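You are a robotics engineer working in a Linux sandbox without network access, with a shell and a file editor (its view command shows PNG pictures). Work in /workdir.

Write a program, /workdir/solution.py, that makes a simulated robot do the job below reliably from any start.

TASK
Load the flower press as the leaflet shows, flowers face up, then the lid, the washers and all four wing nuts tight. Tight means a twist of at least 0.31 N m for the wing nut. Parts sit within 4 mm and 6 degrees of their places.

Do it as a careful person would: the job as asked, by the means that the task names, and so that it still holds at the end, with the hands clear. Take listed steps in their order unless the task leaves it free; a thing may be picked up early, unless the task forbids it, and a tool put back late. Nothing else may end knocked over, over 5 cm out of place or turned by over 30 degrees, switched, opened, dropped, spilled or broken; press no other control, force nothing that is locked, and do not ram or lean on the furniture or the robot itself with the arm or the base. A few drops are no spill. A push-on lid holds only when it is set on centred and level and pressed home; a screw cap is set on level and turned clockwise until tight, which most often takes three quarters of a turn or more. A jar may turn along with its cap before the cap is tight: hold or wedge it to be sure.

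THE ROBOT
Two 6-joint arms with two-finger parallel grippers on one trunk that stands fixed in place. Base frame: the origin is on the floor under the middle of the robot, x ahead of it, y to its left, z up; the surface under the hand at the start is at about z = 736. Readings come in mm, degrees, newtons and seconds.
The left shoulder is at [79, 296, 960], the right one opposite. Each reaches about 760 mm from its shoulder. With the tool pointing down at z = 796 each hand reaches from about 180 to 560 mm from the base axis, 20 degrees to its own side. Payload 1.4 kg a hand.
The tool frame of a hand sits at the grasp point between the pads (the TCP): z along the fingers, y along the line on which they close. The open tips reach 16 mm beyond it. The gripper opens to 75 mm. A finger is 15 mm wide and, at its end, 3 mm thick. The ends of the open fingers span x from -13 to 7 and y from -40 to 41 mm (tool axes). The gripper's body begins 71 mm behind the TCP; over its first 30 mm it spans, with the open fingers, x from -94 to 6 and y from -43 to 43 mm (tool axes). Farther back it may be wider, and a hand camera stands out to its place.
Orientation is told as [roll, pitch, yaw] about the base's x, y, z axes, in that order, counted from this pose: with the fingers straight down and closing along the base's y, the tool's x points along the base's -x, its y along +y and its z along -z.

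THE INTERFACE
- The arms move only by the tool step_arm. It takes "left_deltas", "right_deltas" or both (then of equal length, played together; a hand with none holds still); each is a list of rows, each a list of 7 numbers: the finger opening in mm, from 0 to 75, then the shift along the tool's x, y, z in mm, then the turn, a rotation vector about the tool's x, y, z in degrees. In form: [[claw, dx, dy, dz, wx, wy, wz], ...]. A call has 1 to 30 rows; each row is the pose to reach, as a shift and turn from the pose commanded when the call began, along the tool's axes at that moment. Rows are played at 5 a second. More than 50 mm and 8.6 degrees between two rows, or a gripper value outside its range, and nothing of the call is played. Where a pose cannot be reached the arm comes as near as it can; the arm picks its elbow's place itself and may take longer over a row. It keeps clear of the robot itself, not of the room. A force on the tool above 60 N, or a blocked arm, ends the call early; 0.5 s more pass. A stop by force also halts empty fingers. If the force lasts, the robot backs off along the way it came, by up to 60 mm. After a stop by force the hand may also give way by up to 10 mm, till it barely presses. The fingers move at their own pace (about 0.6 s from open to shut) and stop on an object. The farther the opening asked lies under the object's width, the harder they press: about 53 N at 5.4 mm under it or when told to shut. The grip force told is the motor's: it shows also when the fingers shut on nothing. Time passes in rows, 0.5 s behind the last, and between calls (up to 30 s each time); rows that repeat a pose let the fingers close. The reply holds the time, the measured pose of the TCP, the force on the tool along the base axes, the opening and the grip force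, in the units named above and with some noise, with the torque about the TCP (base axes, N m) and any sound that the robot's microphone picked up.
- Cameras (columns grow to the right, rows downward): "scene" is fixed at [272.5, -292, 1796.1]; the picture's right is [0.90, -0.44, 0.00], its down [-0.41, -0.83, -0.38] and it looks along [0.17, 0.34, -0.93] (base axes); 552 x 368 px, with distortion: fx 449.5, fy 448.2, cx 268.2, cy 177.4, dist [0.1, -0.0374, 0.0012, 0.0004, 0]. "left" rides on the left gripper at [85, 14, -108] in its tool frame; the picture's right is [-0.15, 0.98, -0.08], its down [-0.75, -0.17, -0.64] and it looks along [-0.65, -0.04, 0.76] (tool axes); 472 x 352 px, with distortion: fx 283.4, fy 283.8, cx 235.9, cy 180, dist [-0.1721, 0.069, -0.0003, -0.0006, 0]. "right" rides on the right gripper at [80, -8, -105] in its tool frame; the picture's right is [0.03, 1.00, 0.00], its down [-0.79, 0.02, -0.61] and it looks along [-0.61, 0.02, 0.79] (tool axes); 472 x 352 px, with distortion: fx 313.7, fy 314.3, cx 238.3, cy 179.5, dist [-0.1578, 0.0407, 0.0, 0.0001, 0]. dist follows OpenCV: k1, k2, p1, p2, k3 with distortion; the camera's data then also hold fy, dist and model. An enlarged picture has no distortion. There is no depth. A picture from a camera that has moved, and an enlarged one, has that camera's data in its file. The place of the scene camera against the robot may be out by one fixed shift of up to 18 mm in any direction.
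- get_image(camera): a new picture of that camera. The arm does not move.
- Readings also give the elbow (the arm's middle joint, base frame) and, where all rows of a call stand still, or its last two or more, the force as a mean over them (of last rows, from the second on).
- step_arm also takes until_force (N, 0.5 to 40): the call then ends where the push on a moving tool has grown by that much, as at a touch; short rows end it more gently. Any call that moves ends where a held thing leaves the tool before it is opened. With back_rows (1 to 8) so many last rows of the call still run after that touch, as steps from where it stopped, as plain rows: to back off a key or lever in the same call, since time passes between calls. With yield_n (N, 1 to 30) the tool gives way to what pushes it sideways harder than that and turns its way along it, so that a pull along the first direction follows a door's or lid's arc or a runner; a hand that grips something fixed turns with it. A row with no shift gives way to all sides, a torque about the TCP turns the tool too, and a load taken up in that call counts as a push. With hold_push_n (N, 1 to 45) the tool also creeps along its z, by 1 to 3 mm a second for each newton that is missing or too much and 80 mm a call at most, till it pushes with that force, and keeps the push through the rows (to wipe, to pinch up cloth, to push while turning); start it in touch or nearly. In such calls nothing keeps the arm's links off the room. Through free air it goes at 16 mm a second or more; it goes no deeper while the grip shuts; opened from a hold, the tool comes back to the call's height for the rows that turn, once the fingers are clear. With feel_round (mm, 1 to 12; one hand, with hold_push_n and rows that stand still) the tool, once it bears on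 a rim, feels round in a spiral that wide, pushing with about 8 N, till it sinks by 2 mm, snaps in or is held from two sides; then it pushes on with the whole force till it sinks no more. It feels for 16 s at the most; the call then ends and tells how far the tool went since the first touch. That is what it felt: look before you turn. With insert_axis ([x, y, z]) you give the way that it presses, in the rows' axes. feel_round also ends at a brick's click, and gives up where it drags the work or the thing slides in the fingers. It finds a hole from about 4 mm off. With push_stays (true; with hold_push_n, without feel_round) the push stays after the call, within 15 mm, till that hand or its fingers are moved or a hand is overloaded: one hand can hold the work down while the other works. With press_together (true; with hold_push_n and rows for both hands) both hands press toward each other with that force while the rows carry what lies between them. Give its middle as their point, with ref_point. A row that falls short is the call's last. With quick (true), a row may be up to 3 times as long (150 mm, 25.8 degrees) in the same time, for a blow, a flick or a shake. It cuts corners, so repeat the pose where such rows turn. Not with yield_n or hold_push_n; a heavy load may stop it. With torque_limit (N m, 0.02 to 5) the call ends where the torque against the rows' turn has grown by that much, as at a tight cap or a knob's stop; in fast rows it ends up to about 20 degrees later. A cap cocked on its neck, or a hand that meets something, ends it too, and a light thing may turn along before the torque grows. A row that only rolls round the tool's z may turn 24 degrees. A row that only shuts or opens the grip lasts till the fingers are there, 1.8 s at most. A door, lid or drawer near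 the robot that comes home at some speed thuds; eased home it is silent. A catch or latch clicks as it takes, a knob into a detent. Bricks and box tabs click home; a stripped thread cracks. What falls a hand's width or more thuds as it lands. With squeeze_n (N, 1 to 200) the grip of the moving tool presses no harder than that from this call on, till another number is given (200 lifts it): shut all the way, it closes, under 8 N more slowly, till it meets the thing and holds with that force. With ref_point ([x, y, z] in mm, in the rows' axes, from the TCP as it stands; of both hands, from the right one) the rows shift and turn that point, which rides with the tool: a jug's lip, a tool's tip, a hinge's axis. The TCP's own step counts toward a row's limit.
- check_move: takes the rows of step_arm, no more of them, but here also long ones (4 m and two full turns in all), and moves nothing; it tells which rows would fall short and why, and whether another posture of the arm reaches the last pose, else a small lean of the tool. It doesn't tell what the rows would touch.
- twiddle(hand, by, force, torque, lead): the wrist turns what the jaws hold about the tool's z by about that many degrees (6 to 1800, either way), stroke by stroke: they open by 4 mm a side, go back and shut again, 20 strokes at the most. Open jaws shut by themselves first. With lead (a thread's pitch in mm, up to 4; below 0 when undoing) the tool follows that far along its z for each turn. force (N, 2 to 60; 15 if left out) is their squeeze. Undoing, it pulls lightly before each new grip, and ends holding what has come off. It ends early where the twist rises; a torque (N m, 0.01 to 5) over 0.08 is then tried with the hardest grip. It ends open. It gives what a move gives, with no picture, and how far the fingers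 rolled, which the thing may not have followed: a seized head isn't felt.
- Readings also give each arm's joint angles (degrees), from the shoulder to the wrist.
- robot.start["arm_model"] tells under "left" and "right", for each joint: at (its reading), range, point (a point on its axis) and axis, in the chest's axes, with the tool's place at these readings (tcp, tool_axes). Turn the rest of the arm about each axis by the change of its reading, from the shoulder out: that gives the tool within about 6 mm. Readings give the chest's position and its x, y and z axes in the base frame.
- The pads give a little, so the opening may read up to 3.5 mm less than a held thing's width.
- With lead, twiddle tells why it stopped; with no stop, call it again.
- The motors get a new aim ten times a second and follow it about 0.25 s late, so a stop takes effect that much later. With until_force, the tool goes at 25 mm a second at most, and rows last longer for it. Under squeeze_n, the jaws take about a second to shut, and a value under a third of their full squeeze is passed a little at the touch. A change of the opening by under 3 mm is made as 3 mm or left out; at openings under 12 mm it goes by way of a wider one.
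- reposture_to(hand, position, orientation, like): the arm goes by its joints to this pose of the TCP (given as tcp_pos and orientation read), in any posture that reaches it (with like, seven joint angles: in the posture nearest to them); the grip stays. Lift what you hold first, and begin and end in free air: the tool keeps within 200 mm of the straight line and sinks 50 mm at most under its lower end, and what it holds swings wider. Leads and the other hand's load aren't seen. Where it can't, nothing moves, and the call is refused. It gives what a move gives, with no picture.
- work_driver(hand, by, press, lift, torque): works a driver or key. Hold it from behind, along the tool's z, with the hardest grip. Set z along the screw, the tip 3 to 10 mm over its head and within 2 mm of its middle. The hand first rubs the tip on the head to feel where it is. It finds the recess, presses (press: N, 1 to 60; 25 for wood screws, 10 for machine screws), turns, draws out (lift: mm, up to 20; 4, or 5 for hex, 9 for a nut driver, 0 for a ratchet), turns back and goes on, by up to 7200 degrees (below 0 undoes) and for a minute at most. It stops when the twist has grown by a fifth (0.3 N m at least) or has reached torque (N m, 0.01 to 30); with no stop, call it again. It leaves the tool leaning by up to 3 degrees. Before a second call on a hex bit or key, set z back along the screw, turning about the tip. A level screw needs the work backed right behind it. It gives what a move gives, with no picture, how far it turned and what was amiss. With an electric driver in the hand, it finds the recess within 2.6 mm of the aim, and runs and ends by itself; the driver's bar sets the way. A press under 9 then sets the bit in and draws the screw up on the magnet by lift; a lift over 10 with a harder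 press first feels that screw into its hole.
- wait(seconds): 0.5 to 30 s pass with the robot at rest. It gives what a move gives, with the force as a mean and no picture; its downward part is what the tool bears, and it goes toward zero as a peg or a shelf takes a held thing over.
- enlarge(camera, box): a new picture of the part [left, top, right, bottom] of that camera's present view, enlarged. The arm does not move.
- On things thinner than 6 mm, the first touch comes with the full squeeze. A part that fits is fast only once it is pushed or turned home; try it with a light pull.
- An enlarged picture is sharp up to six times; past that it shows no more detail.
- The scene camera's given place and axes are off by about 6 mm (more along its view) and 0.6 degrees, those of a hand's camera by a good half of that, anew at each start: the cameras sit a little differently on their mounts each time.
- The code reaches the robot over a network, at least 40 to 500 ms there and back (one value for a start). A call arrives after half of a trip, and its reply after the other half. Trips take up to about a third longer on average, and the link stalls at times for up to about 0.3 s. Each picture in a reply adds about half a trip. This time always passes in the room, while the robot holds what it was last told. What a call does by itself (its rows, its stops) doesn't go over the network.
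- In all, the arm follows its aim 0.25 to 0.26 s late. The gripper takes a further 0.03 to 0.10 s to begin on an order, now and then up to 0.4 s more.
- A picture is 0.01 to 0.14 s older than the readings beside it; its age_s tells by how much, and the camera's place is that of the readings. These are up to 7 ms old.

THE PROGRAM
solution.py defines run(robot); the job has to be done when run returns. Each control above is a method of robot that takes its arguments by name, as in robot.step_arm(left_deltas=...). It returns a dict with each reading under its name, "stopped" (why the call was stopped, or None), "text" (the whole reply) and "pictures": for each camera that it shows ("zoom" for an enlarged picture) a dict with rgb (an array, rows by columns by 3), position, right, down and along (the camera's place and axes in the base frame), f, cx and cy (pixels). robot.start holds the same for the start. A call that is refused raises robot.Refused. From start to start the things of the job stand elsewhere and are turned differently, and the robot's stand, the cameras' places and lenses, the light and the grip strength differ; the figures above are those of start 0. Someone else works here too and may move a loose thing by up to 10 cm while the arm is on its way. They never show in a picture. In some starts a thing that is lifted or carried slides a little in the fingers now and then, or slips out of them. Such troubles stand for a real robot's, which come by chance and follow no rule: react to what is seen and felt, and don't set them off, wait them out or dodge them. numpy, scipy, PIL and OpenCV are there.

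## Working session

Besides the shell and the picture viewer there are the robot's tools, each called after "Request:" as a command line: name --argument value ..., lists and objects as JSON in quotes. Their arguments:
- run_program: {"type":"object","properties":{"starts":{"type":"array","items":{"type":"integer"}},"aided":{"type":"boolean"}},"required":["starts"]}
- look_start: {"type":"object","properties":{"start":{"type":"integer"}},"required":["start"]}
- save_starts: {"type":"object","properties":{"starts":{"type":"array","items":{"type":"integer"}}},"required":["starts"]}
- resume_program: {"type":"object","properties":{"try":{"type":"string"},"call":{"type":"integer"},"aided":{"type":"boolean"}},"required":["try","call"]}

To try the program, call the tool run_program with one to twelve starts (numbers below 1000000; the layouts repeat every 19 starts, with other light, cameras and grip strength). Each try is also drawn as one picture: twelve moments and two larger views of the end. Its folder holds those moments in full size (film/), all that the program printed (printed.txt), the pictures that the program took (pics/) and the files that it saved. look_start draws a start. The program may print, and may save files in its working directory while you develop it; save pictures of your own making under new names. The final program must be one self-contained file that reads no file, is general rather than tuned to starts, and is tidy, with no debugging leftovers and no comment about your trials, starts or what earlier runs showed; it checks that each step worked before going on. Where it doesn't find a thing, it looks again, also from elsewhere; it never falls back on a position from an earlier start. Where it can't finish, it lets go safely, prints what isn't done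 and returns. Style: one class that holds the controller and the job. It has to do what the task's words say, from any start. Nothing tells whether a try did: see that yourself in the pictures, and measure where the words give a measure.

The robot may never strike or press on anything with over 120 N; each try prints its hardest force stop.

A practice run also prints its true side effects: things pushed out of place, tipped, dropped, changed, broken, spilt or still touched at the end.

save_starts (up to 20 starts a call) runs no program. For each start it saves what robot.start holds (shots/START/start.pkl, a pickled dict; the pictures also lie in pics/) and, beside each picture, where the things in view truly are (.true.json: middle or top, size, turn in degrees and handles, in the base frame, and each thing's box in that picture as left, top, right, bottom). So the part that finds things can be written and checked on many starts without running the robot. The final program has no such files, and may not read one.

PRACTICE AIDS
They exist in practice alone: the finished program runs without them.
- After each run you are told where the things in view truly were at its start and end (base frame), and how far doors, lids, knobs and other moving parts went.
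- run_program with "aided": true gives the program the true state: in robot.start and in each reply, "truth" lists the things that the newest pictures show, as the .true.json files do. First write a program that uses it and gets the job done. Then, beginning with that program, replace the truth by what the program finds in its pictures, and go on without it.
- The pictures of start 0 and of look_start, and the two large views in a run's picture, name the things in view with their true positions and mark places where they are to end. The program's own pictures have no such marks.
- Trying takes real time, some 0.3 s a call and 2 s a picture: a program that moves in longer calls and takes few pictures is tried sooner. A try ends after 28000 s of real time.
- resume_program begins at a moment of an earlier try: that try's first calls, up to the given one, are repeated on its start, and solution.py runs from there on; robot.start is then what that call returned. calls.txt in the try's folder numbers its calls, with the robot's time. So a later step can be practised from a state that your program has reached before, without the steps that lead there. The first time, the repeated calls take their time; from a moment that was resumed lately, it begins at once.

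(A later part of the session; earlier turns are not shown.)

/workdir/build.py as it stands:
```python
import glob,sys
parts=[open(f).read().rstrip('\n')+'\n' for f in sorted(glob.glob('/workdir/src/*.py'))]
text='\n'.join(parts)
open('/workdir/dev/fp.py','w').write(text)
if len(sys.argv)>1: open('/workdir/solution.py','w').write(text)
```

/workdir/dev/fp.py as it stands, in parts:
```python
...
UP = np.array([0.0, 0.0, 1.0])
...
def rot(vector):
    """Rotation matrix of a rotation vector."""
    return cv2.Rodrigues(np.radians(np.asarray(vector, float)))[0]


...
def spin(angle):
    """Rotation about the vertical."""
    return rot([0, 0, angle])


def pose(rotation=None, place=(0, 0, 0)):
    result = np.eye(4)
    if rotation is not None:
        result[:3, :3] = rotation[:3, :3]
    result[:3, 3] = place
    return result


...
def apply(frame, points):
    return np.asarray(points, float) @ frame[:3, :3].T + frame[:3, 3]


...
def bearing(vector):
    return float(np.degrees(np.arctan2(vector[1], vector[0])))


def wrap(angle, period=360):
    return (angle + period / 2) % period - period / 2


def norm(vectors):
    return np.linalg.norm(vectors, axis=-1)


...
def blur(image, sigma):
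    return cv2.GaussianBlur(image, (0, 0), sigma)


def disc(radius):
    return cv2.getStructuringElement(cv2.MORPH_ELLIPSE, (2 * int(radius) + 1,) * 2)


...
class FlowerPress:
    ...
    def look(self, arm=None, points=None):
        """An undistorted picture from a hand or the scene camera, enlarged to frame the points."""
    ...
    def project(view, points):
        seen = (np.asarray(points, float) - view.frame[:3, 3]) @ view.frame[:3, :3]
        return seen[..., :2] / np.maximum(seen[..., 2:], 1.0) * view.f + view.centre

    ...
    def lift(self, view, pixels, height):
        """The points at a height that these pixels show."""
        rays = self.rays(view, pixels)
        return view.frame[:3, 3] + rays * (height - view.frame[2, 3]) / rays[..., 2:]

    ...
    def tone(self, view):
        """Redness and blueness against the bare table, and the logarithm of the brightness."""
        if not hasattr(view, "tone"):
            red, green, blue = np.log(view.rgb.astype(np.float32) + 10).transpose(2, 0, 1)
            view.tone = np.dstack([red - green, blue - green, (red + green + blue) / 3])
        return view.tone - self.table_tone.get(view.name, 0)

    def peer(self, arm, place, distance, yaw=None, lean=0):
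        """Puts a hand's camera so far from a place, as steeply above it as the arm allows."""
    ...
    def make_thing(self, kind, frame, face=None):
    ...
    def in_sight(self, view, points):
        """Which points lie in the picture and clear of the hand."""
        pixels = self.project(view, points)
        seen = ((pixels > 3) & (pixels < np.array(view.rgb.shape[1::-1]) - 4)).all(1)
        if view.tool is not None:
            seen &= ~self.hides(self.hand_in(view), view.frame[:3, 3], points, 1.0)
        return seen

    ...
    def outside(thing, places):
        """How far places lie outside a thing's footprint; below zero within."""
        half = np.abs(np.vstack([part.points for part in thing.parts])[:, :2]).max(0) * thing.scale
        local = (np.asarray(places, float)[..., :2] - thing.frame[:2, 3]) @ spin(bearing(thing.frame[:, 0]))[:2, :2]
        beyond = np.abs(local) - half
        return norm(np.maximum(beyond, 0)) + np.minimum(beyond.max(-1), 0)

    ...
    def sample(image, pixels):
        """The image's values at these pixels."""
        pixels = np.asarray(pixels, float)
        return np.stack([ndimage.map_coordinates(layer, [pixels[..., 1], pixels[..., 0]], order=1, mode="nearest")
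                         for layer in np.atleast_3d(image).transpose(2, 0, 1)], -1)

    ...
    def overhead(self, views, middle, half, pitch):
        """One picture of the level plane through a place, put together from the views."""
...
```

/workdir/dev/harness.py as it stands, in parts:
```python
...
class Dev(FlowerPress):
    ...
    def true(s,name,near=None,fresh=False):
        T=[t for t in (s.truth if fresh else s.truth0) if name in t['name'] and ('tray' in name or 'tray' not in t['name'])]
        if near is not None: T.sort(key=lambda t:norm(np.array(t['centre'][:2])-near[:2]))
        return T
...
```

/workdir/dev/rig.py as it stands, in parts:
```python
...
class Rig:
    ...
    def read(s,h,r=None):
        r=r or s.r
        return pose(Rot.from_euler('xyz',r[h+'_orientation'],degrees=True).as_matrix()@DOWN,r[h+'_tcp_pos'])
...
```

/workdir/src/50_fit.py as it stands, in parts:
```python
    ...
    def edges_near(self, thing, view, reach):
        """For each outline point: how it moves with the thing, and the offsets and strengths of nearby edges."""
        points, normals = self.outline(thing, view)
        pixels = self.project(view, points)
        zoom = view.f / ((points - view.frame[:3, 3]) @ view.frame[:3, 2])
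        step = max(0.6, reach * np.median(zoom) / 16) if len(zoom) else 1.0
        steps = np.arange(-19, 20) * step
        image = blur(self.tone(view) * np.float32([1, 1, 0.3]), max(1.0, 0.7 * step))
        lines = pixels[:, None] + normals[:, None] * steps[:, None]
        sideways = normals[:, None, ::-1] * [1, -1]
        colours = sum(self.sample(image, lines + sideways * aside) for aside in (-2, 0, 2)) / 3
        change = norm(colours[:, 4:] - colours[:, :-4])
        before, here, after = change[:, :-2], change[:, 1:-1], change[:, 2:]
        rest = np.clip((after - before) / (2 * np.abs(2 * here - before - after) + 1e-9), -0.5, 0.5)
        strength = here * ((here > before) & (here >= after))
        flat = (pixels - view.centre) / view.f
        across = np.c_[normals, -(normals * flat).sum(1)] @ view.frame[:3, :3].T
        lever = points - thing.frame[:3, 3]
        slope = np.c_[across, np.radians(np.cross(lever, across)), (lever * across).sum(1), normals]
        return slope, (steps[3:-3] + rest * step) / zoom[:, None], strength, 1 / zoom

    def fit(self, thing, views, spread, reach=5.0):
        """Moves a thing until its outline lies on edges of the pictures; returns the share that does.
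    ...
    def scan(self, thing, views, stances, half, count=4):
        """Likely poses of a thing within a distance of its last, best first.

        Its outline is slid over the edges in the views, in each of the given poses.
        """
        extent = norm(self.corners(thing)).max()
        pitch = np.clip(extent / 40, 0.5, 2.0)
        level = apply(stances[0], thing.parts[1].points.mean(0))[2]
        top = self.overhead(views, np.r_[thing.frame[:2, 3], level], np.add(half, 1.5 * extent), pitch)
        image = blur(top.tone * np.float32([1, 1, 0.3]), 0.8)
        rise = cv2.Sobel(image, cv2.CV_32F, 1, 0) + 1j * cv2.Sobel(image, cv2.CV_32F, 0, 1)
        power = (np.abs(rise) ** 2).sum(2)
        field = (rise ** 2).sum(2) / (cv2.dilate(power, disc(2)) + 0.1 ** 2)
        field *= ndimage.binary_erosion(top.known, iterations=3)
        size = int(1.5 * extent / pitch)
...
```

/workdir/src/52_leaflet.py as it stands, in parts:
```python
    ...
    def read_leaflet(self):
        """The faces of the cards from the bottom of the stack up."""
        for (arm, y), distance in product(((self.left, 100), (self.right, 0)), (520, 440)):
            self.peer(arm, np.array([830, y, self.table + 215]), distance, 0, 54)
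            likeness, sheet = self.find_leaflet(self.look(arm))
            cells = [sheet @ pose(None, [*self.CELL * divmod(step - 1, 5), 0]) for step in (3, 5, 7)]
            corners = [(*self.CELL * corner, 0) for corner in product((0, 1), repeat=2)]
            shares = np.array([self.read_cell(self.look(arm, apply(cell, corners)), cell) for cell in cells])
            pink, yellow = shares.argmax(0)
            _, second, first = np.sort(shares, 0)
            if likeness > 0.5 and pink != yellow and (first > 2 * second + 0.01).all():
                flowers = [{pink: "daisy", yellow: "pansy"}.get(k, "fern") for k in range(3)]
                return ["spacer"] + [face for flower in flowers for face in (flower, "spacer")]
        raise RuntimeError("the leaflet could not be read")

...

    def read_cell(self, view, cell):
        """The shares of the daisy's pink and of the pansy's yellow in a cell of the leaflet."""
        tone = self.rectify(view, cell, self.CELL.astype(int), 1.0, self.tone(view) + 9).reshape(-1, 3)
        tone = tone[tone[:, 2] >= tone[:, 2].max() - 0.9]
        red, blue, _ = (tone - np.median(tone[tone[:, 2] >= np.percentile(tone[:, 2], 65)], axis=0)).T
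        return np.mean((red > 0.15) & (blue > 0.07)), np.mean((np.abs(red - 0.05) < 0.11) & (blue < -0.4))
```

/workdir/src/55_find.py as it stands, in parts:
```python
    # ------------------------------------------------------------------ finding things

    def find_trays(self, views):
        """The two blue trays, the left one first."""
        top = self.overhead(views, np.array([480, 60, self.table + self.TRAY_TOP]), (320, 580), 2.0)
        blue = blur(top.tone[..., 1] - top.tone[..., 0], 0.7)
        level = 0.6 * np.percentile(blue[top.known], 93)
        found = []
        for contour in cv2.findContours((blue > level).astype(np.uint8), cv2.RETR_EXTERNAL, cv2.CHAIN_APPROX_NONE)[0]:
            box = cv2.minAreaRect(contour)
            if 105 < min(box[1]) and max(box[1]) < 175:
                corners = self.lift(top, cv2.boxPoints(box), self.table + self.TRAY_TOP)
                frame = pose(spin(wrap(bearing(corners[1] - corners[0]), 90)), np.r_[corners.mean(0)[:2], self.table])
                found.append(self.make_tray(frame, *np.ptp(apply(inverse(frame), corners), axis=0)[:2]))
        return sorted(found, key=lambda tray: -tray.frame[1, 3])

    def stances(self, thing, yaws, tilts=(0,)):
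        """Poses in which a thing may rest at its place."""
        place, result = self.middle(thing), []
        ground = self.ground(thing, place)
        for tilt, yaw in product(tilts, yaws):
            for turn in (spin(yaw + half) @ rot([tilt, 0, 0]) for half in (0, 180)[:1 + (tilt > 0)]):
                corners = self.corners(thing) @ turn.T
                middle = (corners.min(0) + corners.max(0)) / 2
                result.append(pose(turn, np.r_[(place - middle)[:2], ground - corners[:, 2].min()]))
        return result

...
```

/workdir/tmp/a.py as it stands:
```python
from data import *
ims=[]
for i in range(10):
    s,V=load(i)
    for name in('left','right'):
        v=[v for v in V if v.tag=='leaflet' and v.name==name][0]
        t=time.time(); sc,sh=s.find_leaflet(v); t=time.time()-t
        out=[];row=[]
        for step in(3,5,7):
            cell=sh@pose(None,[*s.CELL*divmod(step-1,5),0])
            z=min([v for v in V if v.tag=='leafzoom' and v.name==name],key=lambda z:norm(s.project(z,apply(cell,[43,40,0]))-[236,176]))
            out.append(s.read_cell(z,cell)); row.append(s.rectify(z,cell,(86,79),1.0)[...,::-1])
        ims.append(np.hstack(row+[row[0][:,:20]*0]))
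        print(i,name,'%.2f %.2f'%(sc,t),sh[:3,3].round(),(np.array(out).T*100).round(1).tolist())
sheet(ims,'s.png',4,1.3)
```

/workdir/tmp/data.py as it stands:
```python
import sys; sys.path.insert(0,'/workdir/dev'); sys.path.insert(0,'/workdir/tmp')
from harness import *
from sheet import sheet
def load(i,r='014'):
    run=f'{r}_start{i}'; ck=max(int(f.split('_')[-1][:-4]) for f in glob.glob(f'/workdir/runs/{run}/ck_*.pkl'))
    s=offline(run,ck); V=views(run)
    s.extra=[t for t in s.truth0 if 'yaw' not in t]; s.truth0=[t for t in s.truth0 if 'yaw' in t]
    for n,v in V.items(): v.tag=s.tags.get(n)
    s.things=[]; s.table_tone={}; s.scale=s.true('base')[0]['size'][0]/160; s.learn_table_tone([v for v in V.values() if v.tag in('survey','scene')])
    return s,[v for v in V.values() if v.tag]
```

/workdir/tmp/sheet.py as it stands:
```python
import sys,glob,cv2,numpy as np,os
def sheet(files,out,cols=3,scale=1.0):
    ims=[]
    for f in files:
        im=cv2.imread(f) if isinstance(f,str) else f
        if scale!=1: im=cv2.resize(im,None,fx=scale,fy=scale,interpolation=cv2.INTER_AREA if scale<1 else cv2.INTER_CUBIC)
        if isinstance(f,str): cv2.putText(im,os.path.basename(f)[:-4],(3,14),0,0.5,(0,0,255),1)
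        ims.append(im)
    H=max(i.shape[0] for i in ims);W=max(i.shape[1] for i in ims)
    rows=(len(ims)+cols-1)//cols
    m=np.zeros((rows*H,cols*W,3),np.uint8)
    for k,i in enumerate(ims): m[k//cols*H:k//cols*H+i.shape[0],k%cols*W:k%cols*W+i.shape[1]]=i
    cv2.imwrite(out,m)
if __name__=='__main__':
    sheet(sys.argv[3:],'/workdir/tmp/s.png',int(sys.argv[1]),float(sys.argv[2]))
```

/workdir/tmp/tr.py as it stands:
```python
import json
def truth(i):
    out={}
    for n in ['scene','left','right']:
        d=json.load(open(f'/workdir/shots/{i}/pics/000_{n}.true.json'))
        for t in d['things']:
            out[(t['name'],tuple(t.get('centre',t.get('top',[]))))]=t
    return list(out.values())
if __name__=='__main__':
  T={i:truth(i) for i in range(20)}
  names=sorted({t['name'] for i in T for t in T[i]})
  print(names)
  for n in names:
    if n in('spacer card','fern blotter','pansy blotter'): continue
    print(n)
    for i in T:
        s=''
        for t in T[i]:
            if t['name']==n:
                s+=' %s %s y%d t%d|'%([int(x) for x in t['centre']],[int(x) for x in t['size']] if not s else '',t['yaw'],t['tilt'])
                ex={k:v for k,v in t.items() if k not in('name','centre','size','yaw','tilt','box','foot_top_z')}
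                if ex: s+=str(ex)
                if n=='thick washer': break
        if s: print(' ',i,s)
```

View /workdir/tmp/s.png

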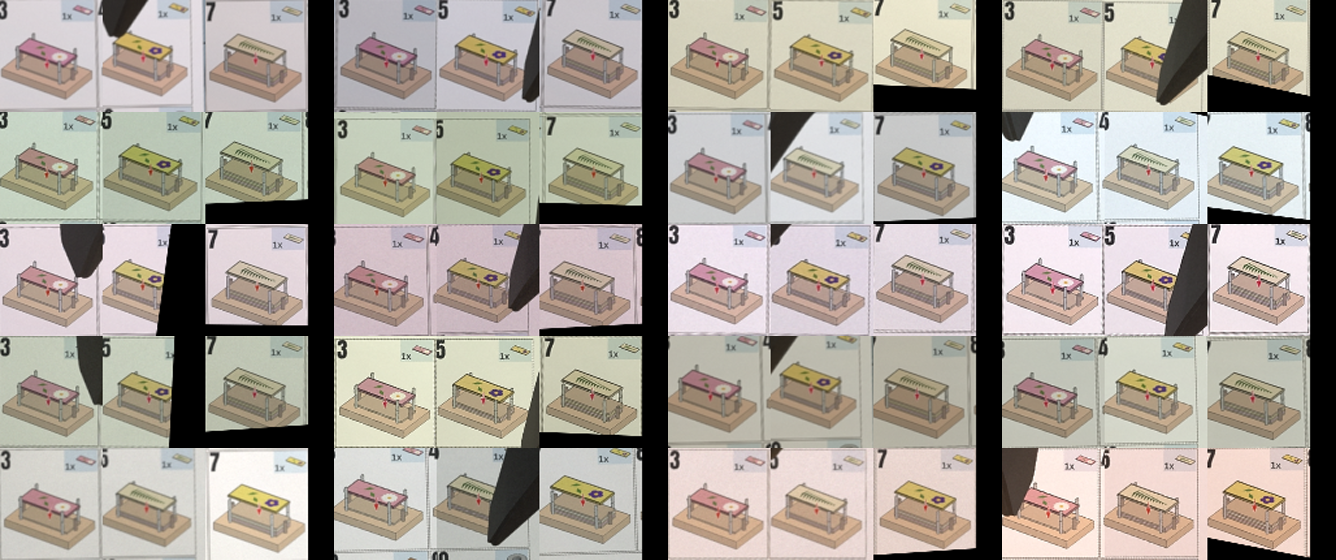

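```bash
cd /workdir && python3 - <<'E'
import re
t=open('src/52_leaflet.py').read()
a=t.index("            shares = np.array"); b=t.index("                return [\"spacer\"]")
t=t[:a]+'''            red, blue = np.array([self.read_cell(self.look(arm, apply(cell, corners)), cell) for cell in cells]).T
            pink, yellow = red + 0.2 * blue, -blue
            lead = min(np.diff(np.sort(pink))[-1], np.diff(np.sort(yellow))[-1])
            if likeness > 0.55 and lead > 0.1 and pink.argmax() != yellow.argmax():
                flowers = [{pink.argmax(): "daisy", yellow.argmax(): "pansy"}.get(k, "fern") for k in range(3)]
'''+t[b:]
a=t.index("    def read_cell")
t=t[:a]+'''    def read_cell(self, view, cell):
        """Redness and blueness of the card that is drawn in a cell, against the paper."""
        card = [(41.5 + 0.28 * along + across, 39 + along, 0) for along in range(-20, 14) for across in range(-3, 4)]
        paper = list(product(range(6, 26, 2), range(14, 46, 2), [0]))
        tones = []
        for points in (apply(cell, card), apply(cell, paper)):
            if self.in_sight(view, points).mean() < 0.4:
                return np.full(2, np.nan)
            pixels = self.project(view, points[self.in_sight(view, points)])
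            tones.append(np.median(self.sample(self.tone(view), pixels), axis=0))
        return (tones[0] - tones[1])[:2]
'''
open('src/52_leaflet.py','w').write(t)
E
python3 build.py; cd tmp; python3 a.py
```

```text
0 left 0.83 0.15 [878. 238. 980.] [[28.5, nan, 5.2], [10.7, nan, -13.1]]
0 right 0.81 0.15 [859. 245. 978.] [[29.100000381469727, 12.100000381469727, 10.800000190734863], [11.0, -47.70000076293945, -10.600000381469727]]
1 left 0.81 0.15 [806. 224. 990.] [[24.700000762939453, 10.0, 8.800000190734863], [9.0, -37.099998474121094, -8.100000381469727]]
1 right 0.82 0.15 [807. 221. 990.] [[25.5, 9.800000190734863, 6.199999809265137], [9.699999809265137, -41.099998474121094, -8.899999618530273]]
2 left 0.81 0.15 [820. 277. 980.] [[23.5, 4.300000190734863, 4.5], [-1.0, -40.70000076293945, -14.300000190734863]]
2 right 0.82 0.15 [805. 275. 987.] [[21.0, 2.700000047683716, 1.7999999523162842], [-1.100000023841858, -49.20000076293945, -14.699999809265137]]
3 left 0.82 0.15 [820. 292. 986.] [[23.399999618530273, 2.200000047683716, 6.099999904632568], [3.4000000953674316, -13.5, -42.0]]
3 right 0.82 0.15 [821. 289. 986.] [[23.100000381469727, 2.700000047683716, 6.099999904632568], [4.0, -12.899999618530273, -41.5]]
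4 left 0.81 0.15 [836. 193. 992.] [[19.700000762939453, 1.7999999523162842, 0.8999999761581421], [-0.10000000149011612, -42.20000076293945, -12.399999618530273]]
4 right 0.80 0.15 [835. 184. 992.] [[19.399999618530273, 1.899999976158142, 0.30000001192092896], [-0.10000000149011612, -41.099998474121094, -12.899999618530273]]
5 left 0.81 0.15 [867. 230. 991.] [[23.399999618530273, 8.699999809265137, 6.900000095367432], [6.900000095367432, -41.79999923706055, -10.699999809265137]]
5 right 0.79 0.16 [868. 224. 991.] [[23.799999237060547, 8.800000190734863, 7.400000095367432], [7.5, -42.79999923706055, -10.600000381469727]]
6 left 0.82 0.15 [835. 205. 987.] [[23.200000762939453, 10.100000381469727, 5.900000095367432], [9.199999809265137, -33.900001525878906, -8.199999809265137]]
6 right 0.74 0.15 [834. 196. 987.] [[23.899999618530273, 10.100000381469727, 4.800000190734863], [9.800000190734863, -34.79999923706055, -8.199999809265137]]
7 left 0.81 0.15 [876. 254. 972.] [[25.799999237060547, 11.699999809265137, 5.0], [7.099999904632568, -10.600000381469727, -11.899999618530273]]
7 right 0.80 0.15 [862. 251. 982.] [[26.100000381469727, 11.100000381469727, 4.0], [8.699999809265137, -41.20000076293945, -12.699999809265137]]
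8 left 0.83 0.15 [861. 215. 989.] [[26.399999618530273, 3.0, 6.0], [5.400000095367432, -14.800000190734863, -47.29999923706055]]
8 right 0.81 0.15 [861. 209. 989.] [[19.399999618530273, 10.600000381469727, 8.399999618530273], [0.20000000298023224, -13.699999809265137, -15.399999618530273]]
9 left 0.82 0.15 [823. 257. 989.] [[22.799999237060547, 2.200000047683716, 7.300000190734863], [-0.699999988079071, -15.5, -27.899999618530273]]
9 right 0.81 0.15 [824. 248. 989.] [[25.700000762939453, 1.7000000476837158, 6.400000095367432], [-1.0, -14.5, -37.0]]
```

```bash
cd /workdir && python3 - <<'E'
t=open('src/52_leaflet.py').read()
t=t.replace('''            red, blue = np.array(''','''            pink, yellow = np.array(''').replace("            pink, yellow = red + 0.2 * blue, -blue\n","").replace("lead > 0.1 ","lead > 0.07 ")
a=t.index("    def read_cell")
t=t[:a]+'''    def read_cell(self, view, cell):
        """How pink the pinkest and how yellow the yellowest patch in a cell's drawing is."""
        points = apply(cell, list(product(range(25, 60), range(5, 75), [0])))
        seen = self.in_sight(view, points)
        if seen.mean() < 0.7:
            return np.nan, np.nan
        tone = self.sample(blur(self.tone(view), 2), self.project(view, points[seen]))
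        red, blue, _ = (tone - np.median(tone[tone[:, 2] >= np.percentile(tone[:, 2], 75)], axis=0)).T
        return np.percentile(red + blue, 94), np.percentile(-blue - 0.5 * red, 94)
'''
open('src/52_leaflet.py','w').write(t)
E
python3 build.py; cd tmp; sed -i 's/(np.array(out).T\*100).round(1).tolist()/(np.array(out).T*100).round().ravel()/' a.py; python3 a.py
```

```text
0 left 0.83 0.16 [878. 238. 980.] [40.  5.  3.  5. 34. 13.]
0 right 0.81 0.15 [859. 245. 978.] [41.  5.  4.  5. 47. 13.]
1 left 0.81 0.15 [806. 224. 990.] [34.  3.  4.  4. 34. 10.]
1 right 0.82 0.15 [807. 221. 990.] [35. nan  4.  4. nan 10.]
2 left 0.81 0.16 [820. 277. 980.] [23.  0.  0. 12. 48. 15.]
2 right 0.82 0.15 [805. 275. 987.] [21.  0.  0. 12. 47. 16.]
3 left 0.82 0.16 [820. 292. 986.] [26.  0.  1.  9. 13. 42.]
3 right 0.82 0.16 [821. 289. 986.] [27.  0.  1.  9. 13. 41.]
4 left 0.81 0.16 [836. 193. 992.] [21. nan  0. 10. nan 13.]
4 right 0.80 0.15 [835. 184. 992.] [21.  1.  0.  9. 43. 13.]
5 left 0.81 0.15 [867. 230. 991.] [31.  2.  2.  5. 37. 12.]
5 right 0.79 0.15 [868. 224. 991.] [34. nan  2.  5. nan 15.]
6 left 0.82 0.16 [835. 205. 987.] [34. nan  4.  3. nan  8.]
6 right 0.74 0.15 [834. 196. 987.] [33.  5.  3.  3. 30. 11.]
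7 left 0.81 0.15 [876. 254. 972.] [37.  5.  3.  5. 39. 11.]
7 right 0.80 0.15 [862. 251. 982.] [37.  5.  2.  4. 39. 12.]
8 left 0.83 0.16 [861. 215. 989.] [31.  0.  0.  9. 14. 49.]
8 right 0.81 0.15 [861. 209. 989.] [30. nan  1. 10. nan 50.]
9 left 0.82 0.16 [823. 257. 989.] [22.  0.  1. 10. 14. 42.]
9 right 0.81 0.16 [824. 248. 989.] [27.  0.  0.  8. 15. 44.]
```

```bash
cd /workdir && cat > tmp/a.py <<'E'
from data import *
ims=[]
def show(top):
    t=top.tone; g=t[...,2]-(t[...,0]+t[...,1])/3
    return np.clip(np.dstack([np.exp(g+t[...,1])*150,np.exp(g)*175,np.exp(g+t[...,0])*200])*top.known[...,None],0,255).astype(np.uint8)
if __name__=='__main__':
  for i in (1,2,4,6):
    s,V=load(i)
    top=s.overhead([v for v in V if v.tag=='survey'],np.array([480,60,s.table+10]),(300,550),1.5)
    ims.append(show(top)[::-1,::-1])
  sheet(ims,'s.png',2,1)
E
cd tmp && python3 a.py; cat a.py | sed -n 3,5p >> data.py; python3 - <<'E'
from tr import *
import collections
c=collections.Counter()
for i in range(19):
    for t in truth(i):
        if 'tilt' in t: c[(t['name'],t['tilt'])]+=1
print(sorted(c.items()))
E
```

```text
[(('blotter tray', 0), 2), (('daisy blotter', 0), 19), (('fern blotter', 0), 19), (('flower press base', 0), 19), (('flower press lid', 0), 4), (('flower press lid', 1), 5), (('flower press lid', 2), 7), (('flower press lid', 3), 3), (('iron', 0), 3), (('pansy blotter', 0), 19), (('spacer card', 0), 76), (('thick washer', 0), 52), (('thick washer', 1), 3), (('thick washer', 8), 1), (('wing nut', 0), 49), (('wing nut', 96), 10), (('wing nut', 118), 10), (('wing nut tray', 0), 2)]
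```

View /workdir/tmp/s.png

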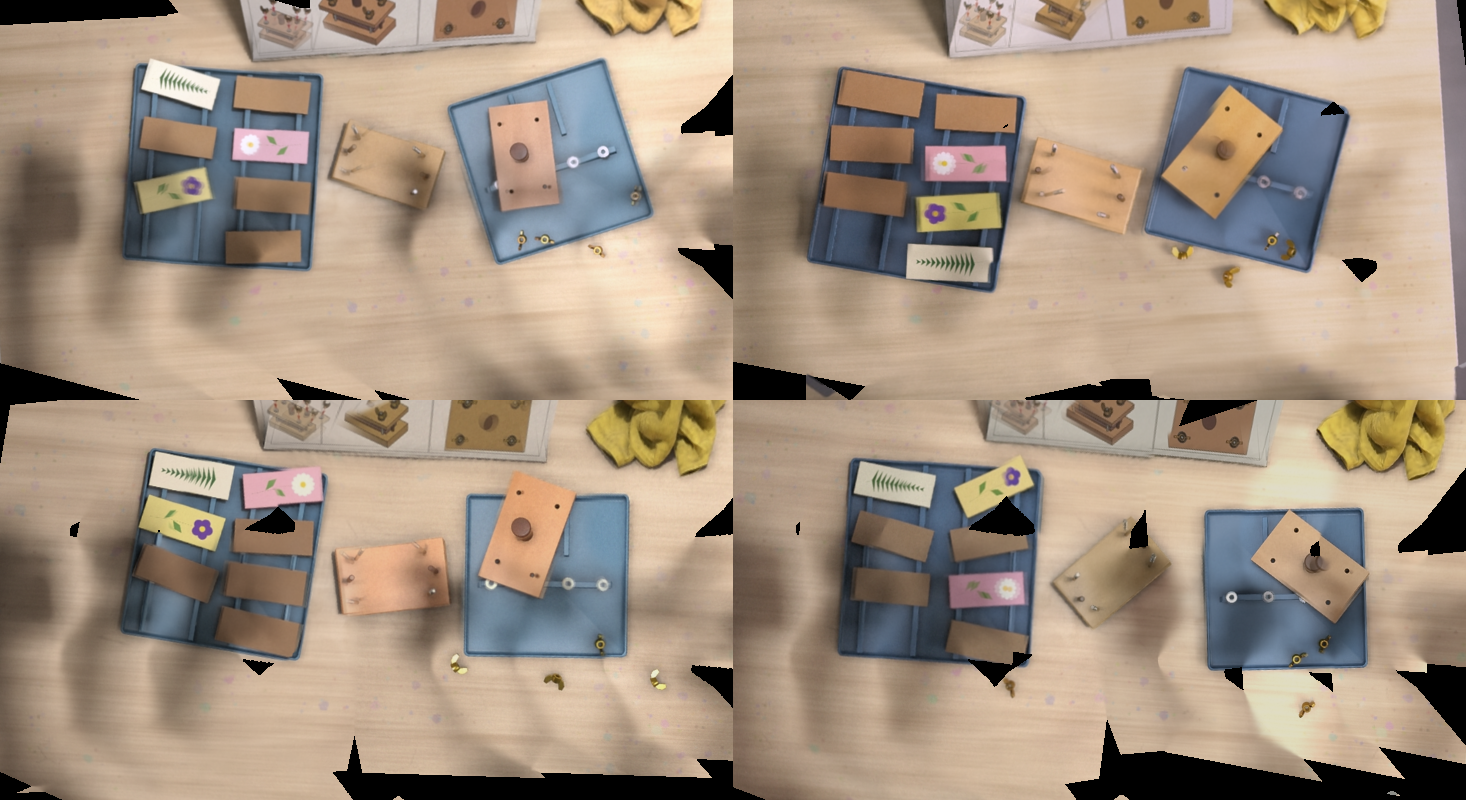

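```bash
cd /workdir && python3 - <<'E'
t=open('src/50_fit.py').read()
t=t.replace('''        image = blur(self.tone(view) * np.float32([1, 1, 0.3]), max(1.0, 0.7 * step))
''','''        image = blur(view.rgb.astype(np.float32) + 10, max(0.8, 0.7 * step))
''').replace('''        change = norm(colours[:, 4:] - colours[:, :-4])
''','''        rise = (colours[:, 4:] - colours[:, :-4]) / ndimage.maximum_filter1d(colours, 11, axis=1)[:, 2:-2]
        change = norm(rise @ [[1.2, 0, 0.13], [-1.2, -1.2, 0.13], [0, 1.2, 0.13]])
''').replace("pitch = np.clip(extent / 40, 0.5, 2.0)","pitch = np.clip(max(extent / 40, np.max(half) / 500), 0.5, 2.0)")
open('src/50_fit.py','w').write(t)
t=open('src/55_find.py').read()
a=t.index("    def find_trays"); b=t.index("    def stances")
trays=t[a:b]
open('src/55_find.py','w').write('''    # ------------------------------------------------------------------ finding things

    KIT = {"lid": 1, "base": 1, "card": 7, "nut": 4, "washer": 4}
    WORKPLACE = np.array([460.0, 60.0]), np.array([320.0, 540.0])

    def survey(self, rows):
        """Pictures of the table from above, in rows at these distances from the robot."""
        views = []
        for arm, columns in ((self.left, range(530, 100, -100)), (self.right, range(30, -400, -100))):
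            for number, x in enumerate(rows):
                for y in columns[::(-1) ** number]:
                    self.peer(arm, np.array([x, y, self.table]), 340, 90)
                    views.append(self.look(arm))
        return views

    def loose(self, kind):
        return [thing for thing in self.things if thing.kind == kind]

'''+trays+'''    def guesses(self, kind, views):
        """Things of a kind that the pictures may show anywhere on the table, the likeliest first."""
        middle, half = self.WORKPLACE
        if kind == "nut":
            top = self.overhead(views, np.r_[middle, self.table + 8], half, 1.5)
            yellow = -blur(top.tone[..., 1], 1)
            yellow -= np.maximum(cv2.morphologyEx(yellow, cv2.MORPH_OPEN, disc(9)), 0)
            mass = blur(np.maximum(yellow - 0.08, 0) * (top.tone[..., 0] > -0.15), 5)
            peaks = np.argwhere((mass == cv2.dilate(mass, disc(9))) & (mass > 0.025))
            places = self.lift(top, peaks[np.argsort(-mass[tuple(peaks.T)]), ::-1], self.table + 8)
            return [self.make_thing(kind, pose(None, place - 8 * UP)) for place in places]
        thing = self.make_thing(kind, pose(None, np.r_[middle, self.table + self.TRAY_TOP * (kind != "base")]))
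        stances = [pose(spin(yaw), thing.frame[:3, 3]) for yaw in range(0, 180, 180 if kind == "washer" else 4)]
        found = []
        for score, frame in self.scan(thing, views, stances, half, 4 + 3 * self.KIT[kind]):
            thing = self.make_thing(kind, frame)
            corners = apply(frame, self.corners(thing))
            best = sorted(views, key=lambda view: norm(view.frame[:3, 3] - frame[:3, 3])
                          - 200 * self.in_sight(view, corners).mean())
            found.append((score + self.fit(thing, best[:2], [3, 3, 1, 0, 0, 3, 0.02]), thing))
        self.dbg = found  # DEV
        return [thing for merit, thing in sorted(found, key=lambda pair: -pair[0]) if merit > 0.7]

    def clashes(self, thing):
        """Whether a thing would be where another is known to be."""
        place = self.middle(thing)
        for other in self.things:
            if other is thing or other.kind == "tray":
                continue
            if other.kind in ("nut", "washer"):
                if thing.kind in ("nut", "washer") and norm((self.middle(other) - place)[:2]) < 11:
                    return True
            elif self.outside(other, place) < {"nut": -3, "washer": -3, "card": 12}.get(thing.kind, 25):
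                return True
        return False

    def stances(self, thing):
        """Poses in which a thing may rest at its place."""
        place, result = self.middle(thing), []
        ground = self.ground(thing, place)
        if thing.kind == "nut":
            turns = [(0, yaw) for yaw in range(0, 180, 12)] + list(product((96, 118), range(0, 360, 12)))
        else:
            turns = [(0, yaw) for yaw in range(0, 180, 180 if thing.kind == "washer" else 4)]
        for tilt, yaw in turns:
            turn = spin(yaw) @ rot([tilt, 0, 0])
            corners = self.corners(thing) @ turn.T
            middle = (corners.min(0) + corners.max(0)) / 2
            result.append(pose(turn, np.r_[(place - middle)[:2], ground - corners[:, 2].min()]))
        return result

    def ground(self, thing, place):
        """The height at which a thing comes to rest at a place."""
        height = self.table
        for other in self.things:
            if other.kind == "tray" and self.outside(other, place) < 0:
                height = max(height, self.table + (self.TRAY_FLOOR if thing.kind == "nut" else self.TRAY_TOP))
        return height

    def read_face(self, card, views):
        """Notes what a card shows, and turns its +x toward the flower's head or the fern's tip."""
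        top = self.overhead(views, self.middle(card), 70, 1.0)
        x, y = np.mgrid[-54:55:2, -20:21:2].reshape(2, -1)
        pixels = self.project(top, apply(card.frame, np.c_[x, y, 0 * x + self.CARD] * card.scale))
        seen = self.sample(top.known.astype(float), pixels)[:, 0] > 0.99
        x, y, tone = x[seen], y[seen], self.sample(top.tone, pixels[seen])
        paper = np.median(tone, axis=0)
        red, blue, light = (tone - paper).T
        leaf, petal = red < -0.1, (blue > 0.25) & (light < -0.1)
        return paper, leaf.mean(), petal.mean(), x[leaf].mean() if leaf.any() else 0, x[petal].mean() if petal.any() else 0, np.mean((red<-0.06)&(light>0)), x[(red<-0.06)&(light>0)].mean()
''')
E
python3 build.py; cat > tmp/a.py <<'E'
from data import *
import warnings; warnings.simplefilter('ignore')
names=dict(lid=['lid'],base=['base'],card=['card','blotter'],nut=['nut'],washer=['washer'])
for i in range(10):
    s,V=load(i); s.scale=0.975; S=[v for v in V if v.tag=='survey']
    s.things=s.find_trays(S); print(i,len(s.things))
    for kind in s.KIT:
        t0=time.time(); G=s.guesses(kind,S); t0=time.time()-t0
        T=[t for n in names[kind] for t in s.true(n)]; out=''
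        for g in G:
            if s.clashes(g): continue
            t=min(T,key=lambda t:norm(s.middle(g)[:2]-t['centre'][:2])); d=norm(s.middle(g)[:2]-t['centre'][:2])
            m=[m for m,x in s.dbg if x is g]
            out+=' %s%s'%('+' if d<16 else '-' if kind!='nut' else str(s.middle(g)[:2].round()),'%.2f'%m[0] if m else '')
            if d<16: s.things.append(g)
            if kind=='card' and d<16 and len(sys.argv)>1:
                if abs(wrap(bearing(g.frame[:,0])-t['yaw']))>90: g.frame=g.frame@pose(spin(180))
                print('F',t['name'][:5],np.hstack(s.read_face(g,S)))
        print('  ',kind,len(T),'%.1fs'%t0,out)
E
cd tmp; python3 a.py x > o.txt; grep -v ^F o.txt; grep ^F o.txt | sort | awk '/space/{if(n++%4)next}1'
```

```text
0 2
   lid 1 1.5s  +1.32 -1.10 -0.80 -0.80 -0.79 -0.78
   base 1 1.4s  +1.19 -0.80 -0.71 -0.70
   card 7 1.8s  +1.71 +1.67 +1.63 +1.56 +1.45 +1.42 +1.40 -1.03 -1.01 -1.00 -0.95 -0.84
   nut 3 0.1s  + + + [ 778. -366.] [ 756. -339.] [ 778. -277.] [ 712. -332.] [ 725. -237.] [ 443. -193.]
   washer 4 0.5s  +1.60 +1.59 +1.53 +1.44 -1.16 -1.01 -0.83 -0.82 -0.77 -0.77 -0.74 -0.74
1 2
   lid 1 1.4s  +1.37 -1.06 -0.87 -0.84 -0.83 -0.78 -0.70
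   base 1 1.4s  -1.08 -0.83 -0.82 -0.80 -0.80
   card 7 1.8s  +1.66 -1.66 -1.66 -1.62 -1.62 -1.60 -1.51 +1.45 +1.31 -1.30 -1.28 +1.26 -1.22 -1.18 -1.17 -1.08 +1.06 -1.04
   nut 4 0.1s  [ 778. -414.] + [479. -22.] [518. 309.] [ 742. -306.] [ 778. -267.] [480. 326.] [ 778. -351.]
   washer 3 0.5s  -1.55 -1.54 -1.15 -1.02 -1.01 -0.96 -0.92 -0.89 -0.84 -0.84 -0.83 -0.81 -0.81 -0.79 -0.78
2 2
   lid 1 1.5s  -1.19 -1.02 -0.91 -0.90 -0.85 -0.79 -0.78
   base 1 1.5s  -0.85 -0.83 -0.82 -0.79 -0.77
   card 7 1.9s  -1.47 -1.44 +1.42 -1.41 -1.39 -1.37 -1.35 -1.29 +1.23 -1.14 -1.09 -1.07 -1.01 -0.98 -0.97 -0.96 -0.96 -0.96 -0.95 -0.94 -0.92 -0.91 -0.88 -0.85 -0.72
   nut 4 0.1s  [ 364. -135.] + + [442. 321.] [474. 324.] [ 778. -346.] [742.   8.] [ 778. -284.] [ 419. -201.] [ 468. -116.] [760. 140.] [ 743. -232.] [522. -51.] [750. -94.] [742. 102.] [ 778. -193.] [ 778. -314.] [ 728. -333.]
   washer 3 0.5s  -1.54 -1.51 -1.16 -1.04 -1.02 -0.99 -0.93 -0.86 -0.86 -0.85 -0.84 -0.84 -0.79 -0.72
3 2
   lid 1 1.5s  +1.43 -0.96 -0.78 -0.78 -0.75
   base 1 1.5s  +1.20 -0.83 -0.81 -0.79 -0.79
   card 7 1.8s  +1.76 +1.73 +1.71 +1.60 +1.58 +1.57 +1.55 -1.03 -1.03 -0.97
   nut 4 0.1s  + + [ 756. -211.] [ 778. -183.] [750.  18.] [748. 112.] [ 778. -268.] + [767. -81.] + [ 748. -309.]
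   washer 3 0.5s  +1.59 +1.35 -1.10 -0.99 -0.98 -0.96 -0.89 -0.87 -0.81 -0.78 -0.77 -0.76
4 2
   lid 1 1.5s  +1.23 -1.05 -0.80 -0.80 -0.79
   base 1 1.5s  +1.08 -0.83 -0.81 -0.78 -0.71
   card 7 1.8s  +1.55 +1.53 +1.50 +1.44 -1.41 +1.40 +1.39 -1.21 -1.15 -1.13 -1.09 -1.09 -1.07 -1.01 -1.01 -1.00 -0.93 -0.93 -0.93
   nut 4 0.1s  + [ 749. -446.] [ 720. -423.] + + [566. 294.] [ 778. -330.] [593. 284.] [724.  28.] + [ 720. -362.] [718. -70.] [755.  48.] [ 713. -168.] [ 672. -423.] [ 689. -321.] [ 778. -480.] [778. -78.] [ 778. -388.]
   washer 3 0.5s  +1.62 +1.53 +1.22 -1.08 -1.04 -1.02 -0.94 -0.90 -0.85 -0.81 -0.80 -0.79 -0.78 -0.74 -0.73
5 2
   lid 1 1.5s  +1.36 -1.00 -0.82 -0.80 -0.76
   base 1 1.4s  +1.15 -0.85 -0.81 -0.80 -0.77
   card 7 1.8s  +1.70 +1.64 +1.62 +1.60 +1.59 +1.58 +1.51 -1.15 -1.15 -1.08
   nut 3 0.1s  + + [ 518. -264.] +
   washer 4 0.5s  +1.55 +1.51 +1.49 +1.45 -1.15 -0.99 -0.84 -0.80 -0.79 -0.79 -0.77 -0.73
6 2
   lid 1 1.4s  +1.51 -1.07 -0.86 -0.84 -0.81 -0.78 -0.72
   base 1 1.4s  +1.18 -0.83 -0.78 -0.74
   card 7 1.7s  +1.81 +1.74 +1.73 +1.69 +1.49 +1.47 +1.47 -1.14 -1.09 -1.08 -1.05 -1.04 -0.99 -0.98 -0.98
   nut 4 0.1s  + [ 737. -439.] [ 716. -412.] + + + [684. 180.] [ 664. -412.] [ 714. -354.] [ 762. -327.] [ 684. -315.] [ 734. -273.] [ 778. -464.] [725. -56.]
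   washer 3 0.5s  +1.59 +1.56 -0.94 -0.92 -0.87 -0.87 -0.86 -0.86 -0.86 -0.83 -0.73 -0.71
7 2
   lid 1 1.4s  +1.14 -0.82 -0.79 -0.78
   base 1 1.4s  -0.82 -0.79 -0.78 -0.74
   card 7 1.8s  +1.48 +1.47 +1.44 +1.41 +1.38 +1.35 +1.34 -1.07 -1.04 -1.01 -1.00 -0.96 -0.95 -0.92 -0.78
   nut 3 0.1s  + + [ 778. -330.] [ 504. -367.] + [778. -63.] [ 755. -441.]
   washer 4 0.5s  +1.61 +1.56 +1.55 +1.54 -1.11 -0.93 -0.91 -0.87 -0.86 -0.85 -0.83 -0.83 -0.83 -0.78 -0.74
8 2
   lid 1 1.5s  -1.37 -1.02 -0.85 -0.81 -0.80 -0.78 -0.75
   base 1 1.4s  +1.17 -0.94 -0.79 -0.79 -0.77 -0.76 -0.73
   card 7 1.8s  +1.66 +1.59 +1.57 +1.57 +1.52 +1.42 +1.38 -1.12 -1.06 -1.04 -1.03 -0.99
   nut 3 0.1s  [ 778. -279.] [778. -57.] + [778.  36.] + [ 778. -157.]
   washer 4 0.5s  +1.68 -1.62 +1.60 +1.54 -1.09 -1.07 -0.96 -0.90 -0.88 -0.87 -0.86 -0.84 -0.84 -0.77 -0.77
9 2
   lid 1 1.5s  +1.30 -0.91 -0.84 -0.84 -0.82 -0.80 -0.79
   base 1 1.5s  +1.01 -0.90 -0.79 -0.78 -0.75
   card 7 1.9s  +1.76 +1.71 +1.65 +1.64 +1.59 +1.57 +1.54 -1.13 -1.08 -1.05 -1.04 -1.03 -0.95
   nut 4 0.1s  + [ 778. -381.] + [ 778. -336.] + [ 726. -376.] [ 740. -276.] [754. -24.] [ 755. -255.] [ 778. -237.] [778.  57.] [770.  99.]
   washer 4 0.5s  +1.63 +1.58 +1.56 -1.06 -0.98 -0.95 -0.91 -0.90 -0.88 -0.83 -0.83 -0.81 -0.79 -0.76 -0.75
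F daisy [ 0.07  0.24  0.15  0.27  0.    1.34  0.    0.13 44.43]
F daisy [ 0.1   0.3   0.19  0.23  0.   20.85  0.    0.2  30.53]
F daisy [ 0.11  0.28  0.1   0.23  0.   22.19  0.    0.19 32.36]
F daisy [ 0.12  0.19  0.16  0.26  0.   12.28  0.    0.17 33.29]
F daisy [ 0.13  0.2   0.11  0.26  0.   20.91  0.    0.2  31.03]
F daisy [ 0.14  0.25 -0.22  0.26  0.   22.25  0.    0.23 32.07]
F daisy [ 0.15  0.26  0.09  0.24  0.   20.19  0.    0.19 30.9 ]
F daisy [ 0.18  0.23  0.    0.31  0.   10.37  0.    0.16 42.16]
F daisy [ 0.19  0.27  0.35  0.26  0.   20.35  0.    0.18 32.43]
F daisy [ 0.21  0.32 -0.11  0.22  0.   17.53  0.    0.16 29.96]
F fern  [ -0.08   0.     0.1    0.1    0.    -8.21   0.     0.   -28.  ]
F fern  [ -0.08   0.06   0.18   0.08   0.   -12.2    0.     0.      nan]
F fern  [ -0.08   0.1    0.13   0.02   0.   -18.33   0.     0.      nan]
F fern  [ -0.08   0.11  -0.03   0.01   0.   -26.     0.     0.      nan]
F fern  [-0.06  0.04 -0.06  0.12  0.   -5.69  0.    0.     nan]
F fern  [-0.06  0.13  0.44  0.1   0.   -8.94  0.    0.     nan]
F fern  [-0.08  0.05  0.2   0.12  0.   -7.58  0.    0.     nan]
F fern  [-0.08  0.06  0.03  0.07  0.   -5.74  0.    0.   22.  ]
F fern  [-0.1   0.05  0.07  0.08  0.   -8.49  0.    0.     nan]
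F pansy [ -0.02  -0.15  -0.04   0.04   0.1  -11.76  31.95   0.      nan]
F pansy [ -0.03  -0.26   0.05   0.04   0.12 -10.31  32.27   0.      nan]
F pansy [ -0.03  -0.26   0.18   0.05   0.12 -10.58  32.37   0.      nan]
F pansy [ -0.03  -0.3   -0.27   0.05   0.11 -11.85  31.76   0.      nan]
F pansy [ -0.04  -0.28   0.27   0.05   0.11 -11.38  30.62   0.      nan]
F pansy [ -0.06  -0.12   0.29   0.04   0.13 -13.53  29.48   0.      nan]
F pansy [-0.04 -0.24  0.02  0.05  0.11 -8.19 32.93  0.     nan]
F space [  0.09  -0.11  -0.2    0.14   0.13 -47.26 -48.     0.      nan]
F space [ 0.06 -0.07 -0.41  0.    0.    0.    0.    0.     nan]
F space [ 0.07 -0.16 -0.69  0.    0.    0.    0.    0.     nan]
F space [ 0.11 -0.04 -0.08  0.    0.    0.    0.    0.     nan]
F space [ 0.11 -0.22 -0.34  0.    0.    0.    0.    0.     nan]
F space [ 0.12 -0.1  -0.65  0.    0.    0.    0.    0.     nan]
F space [ 0.13  0.02 -0.23  0.    0.    0.    0.    0.     nan]
F space [ 0.15  0.   -0.7   0.    0.    0.    0.    0.     nan]
F space [ 0.19 -0.01 -0.24  0.    0.    0.    0.    0.     nan]
```

```bash
cd /workdir/tmp && cat > a.py <<'E'
from data import *
import warnings; warnings.simplefilter('ignore')
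names=dict(lid=['lid'],base=['base'],card=['card','blotter'],washer=['washer'])
for i in (1,2,7,8):
    s,V=load(i); s.scale=0.975; S=[v for v in V if v.tag=='survey']
    s.things=s.find_trays(S); print(i,len(s.things),s.true('base')[0]['size'][0]/160)
    for kind in names:
        G=s.guesses(kind,S)
        T=[t for n in names[kind] for t in s.true(n)]; n=0
        for g in G:
            if s.clashes(g) or n>=min(len(T),4): continue
            t=min(T,key=lambda t:norm(s.middle(g)[:2]-t['centre'][:2])); s.things.append(g); n+=1
            print('  ',kind,t['centre'],(s.middle(g)-t['centre']).round(),round(wrap(bearing(g.frame[:,0])-t['yaw'],180)),'%.3f'%g.scale)
E
python3 a.py
```

```text
1 2 0.9375
   lid [537.0, -191.0, 777.0] [ 6. 14. -2.] 2 0.947
   base [532.0, 10.0, 779.0] [-2. 20.  1.] 2 0.944
   card [418.0, 201.0, 761.0] [-7. 13. -0.] 2 0.949
   card [564.0, 184.0, 761.0] [-5. 19. -0.] 2 0.946
   card [492.0, 185.0, 761.0] [-7. 16. -0.] 2 0.951
   card [505.0, 333.0, 761.0] [-12.  14.   0.] 1 0.954
   washer [540.0, -315.0, 760.0] [ 9. 16.  2.] 73 0.923
   washer [526.0, -264.0, 760.0] [ 9. 14.  0.] 76 0.924
   washer [540.0, -315.0, 760.0] [-54. -31.  -0.] 73 0.952
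2 2 1.025
   lid [539.0, -144.0, 771.0] [ 9. 17. -0.] 2 1.035
   base [502.0, 67.0, 776.0] [-43. 216.  -2.] 17 0.980
   card [503.0, 394.0, 754.0] [-15.  18.   1.] 2 1.036
   card [575.0, 378.0, 754.0] [-15.  21.   1.] 2 1.038
   card [396.0, 272.0, 754.0] [-10.  13.  -0.] 2 1.028
   card [648.0, 362.0, 754.0] [-13.  24.  -0.] 2 1.039
   washer [494.0, -204.0, 753.0] [11. 15.  0.] -74 0.971
   washer [476.0, -257.0, 753.0] [13. 16.  2.] -46 0.983
   washer [494.0, -204.0, 753.0] [-75.   3.  -1.] -74 0.902
7 2 1.01875
   lid [625.0, -170.0, 764.0] [ -1. -12.   3.] -1 1.017
   base [550.0, -29.0, 772.0] [ 69. 203.   1.] 82 0.999
   card [469.0, 178.0, 750.0] [ 6. -8.  3.] -1 1.023
   card [471.0, 320.0, 750.0] [  7. -10.   1.] -1 1.030
   card [544.0, 323.0, 750.0] [  7. -11.   1.] -1 1.031
   card [388.0, 174.0, 750.0] [ 7. -6.  2.] -1 1.041
   washer [553.0, -212.0, 749.0] [ -0. -10.   2.] 73 0.951
   washer [586.0, -319.0, 749.0] [ -2. -12.   1.] 79 0.965
   washer [570.0, -269.0, 749.0] [ -0. -11.   1.] 83 0.957
   washer [533.0, -156.0, 749.0] [  1. -10.   2.] 67 0.959
8 2 0.9875
   lid [655.0, -147.0, 774.0] [ -3. -17.   2.] 0 0.994
   base [527.0, 5.0, 780.0] [ -1. -10.   1.] 0 1.007
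   card [565.0, 248.0, 759.0] [  3. -13.   2.] -1 1.000
   card [636.0, 399.0, 759.0] [  5. -12.   0.] -1 1.008
   card [404.0, 243.0, 759.0] [ 3. -9.  1.] -1 1.000
   card [550.0, 395.0, 759.0] [  6. -11.   1.] -1 1.009
   washer [557.0, -177.0, 760.0] [ -3. -15.   0.] 78 0.942
   washer [565.0, -285.0, 760.0] [ -6. -15.   0.] 85 0.946
   washer [561.0, -228.0, 760.0] [ -4. -15.   0.] -85 0.941
   washer [553.0, -118.0, 760.0] [ -2. -13.  -2.] 86 0.943
```

```bash
cd /workdir/tmp && cat > a.py <<'E'
from data import *
ims=[]
for i in (8,9,0):
    s,V=load(i); print([(t['centre'],t['tilt']) for t in s.true('nut')])
    top=s.overhead([v for v in V if v.tag=='survey'],np.array([480,-200,s.table+8]),(170,240),1.0)
    yellow = -blur(top.tone[..., 1], 1.5)
    yellow -= cv2.morphologyEx(yellow, cv2.MORPH_OPEN, disc(13))
    ims.append(np.vstack([show(top)[::-1,::-1],np.dstack([np.clip(yellow*250,0,255).astype(np.uint8)]*3)[::-1,::-1]]))
sheet(ims,'s.png',3,1)
E
python3 a.py
```

```text
[([475.0, -124.0, 757.0], 0), ([412.0, -264.0, 752.0], 0), ([439.0, -198.0, 752.0], 0)]
[([351.0, -30.0, 752.0], 0), ([413.0, -287.0, 752.0], 0), ([326.0, -179.0, 752.0], 0), ([476.0, -288.0, 756.0], 0)]
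[([404.0, -6.0, 742.0], 96), ([448.0, -288.0, 742.0], 96), ([386.0, -202.0, 741.0], 118)]
```

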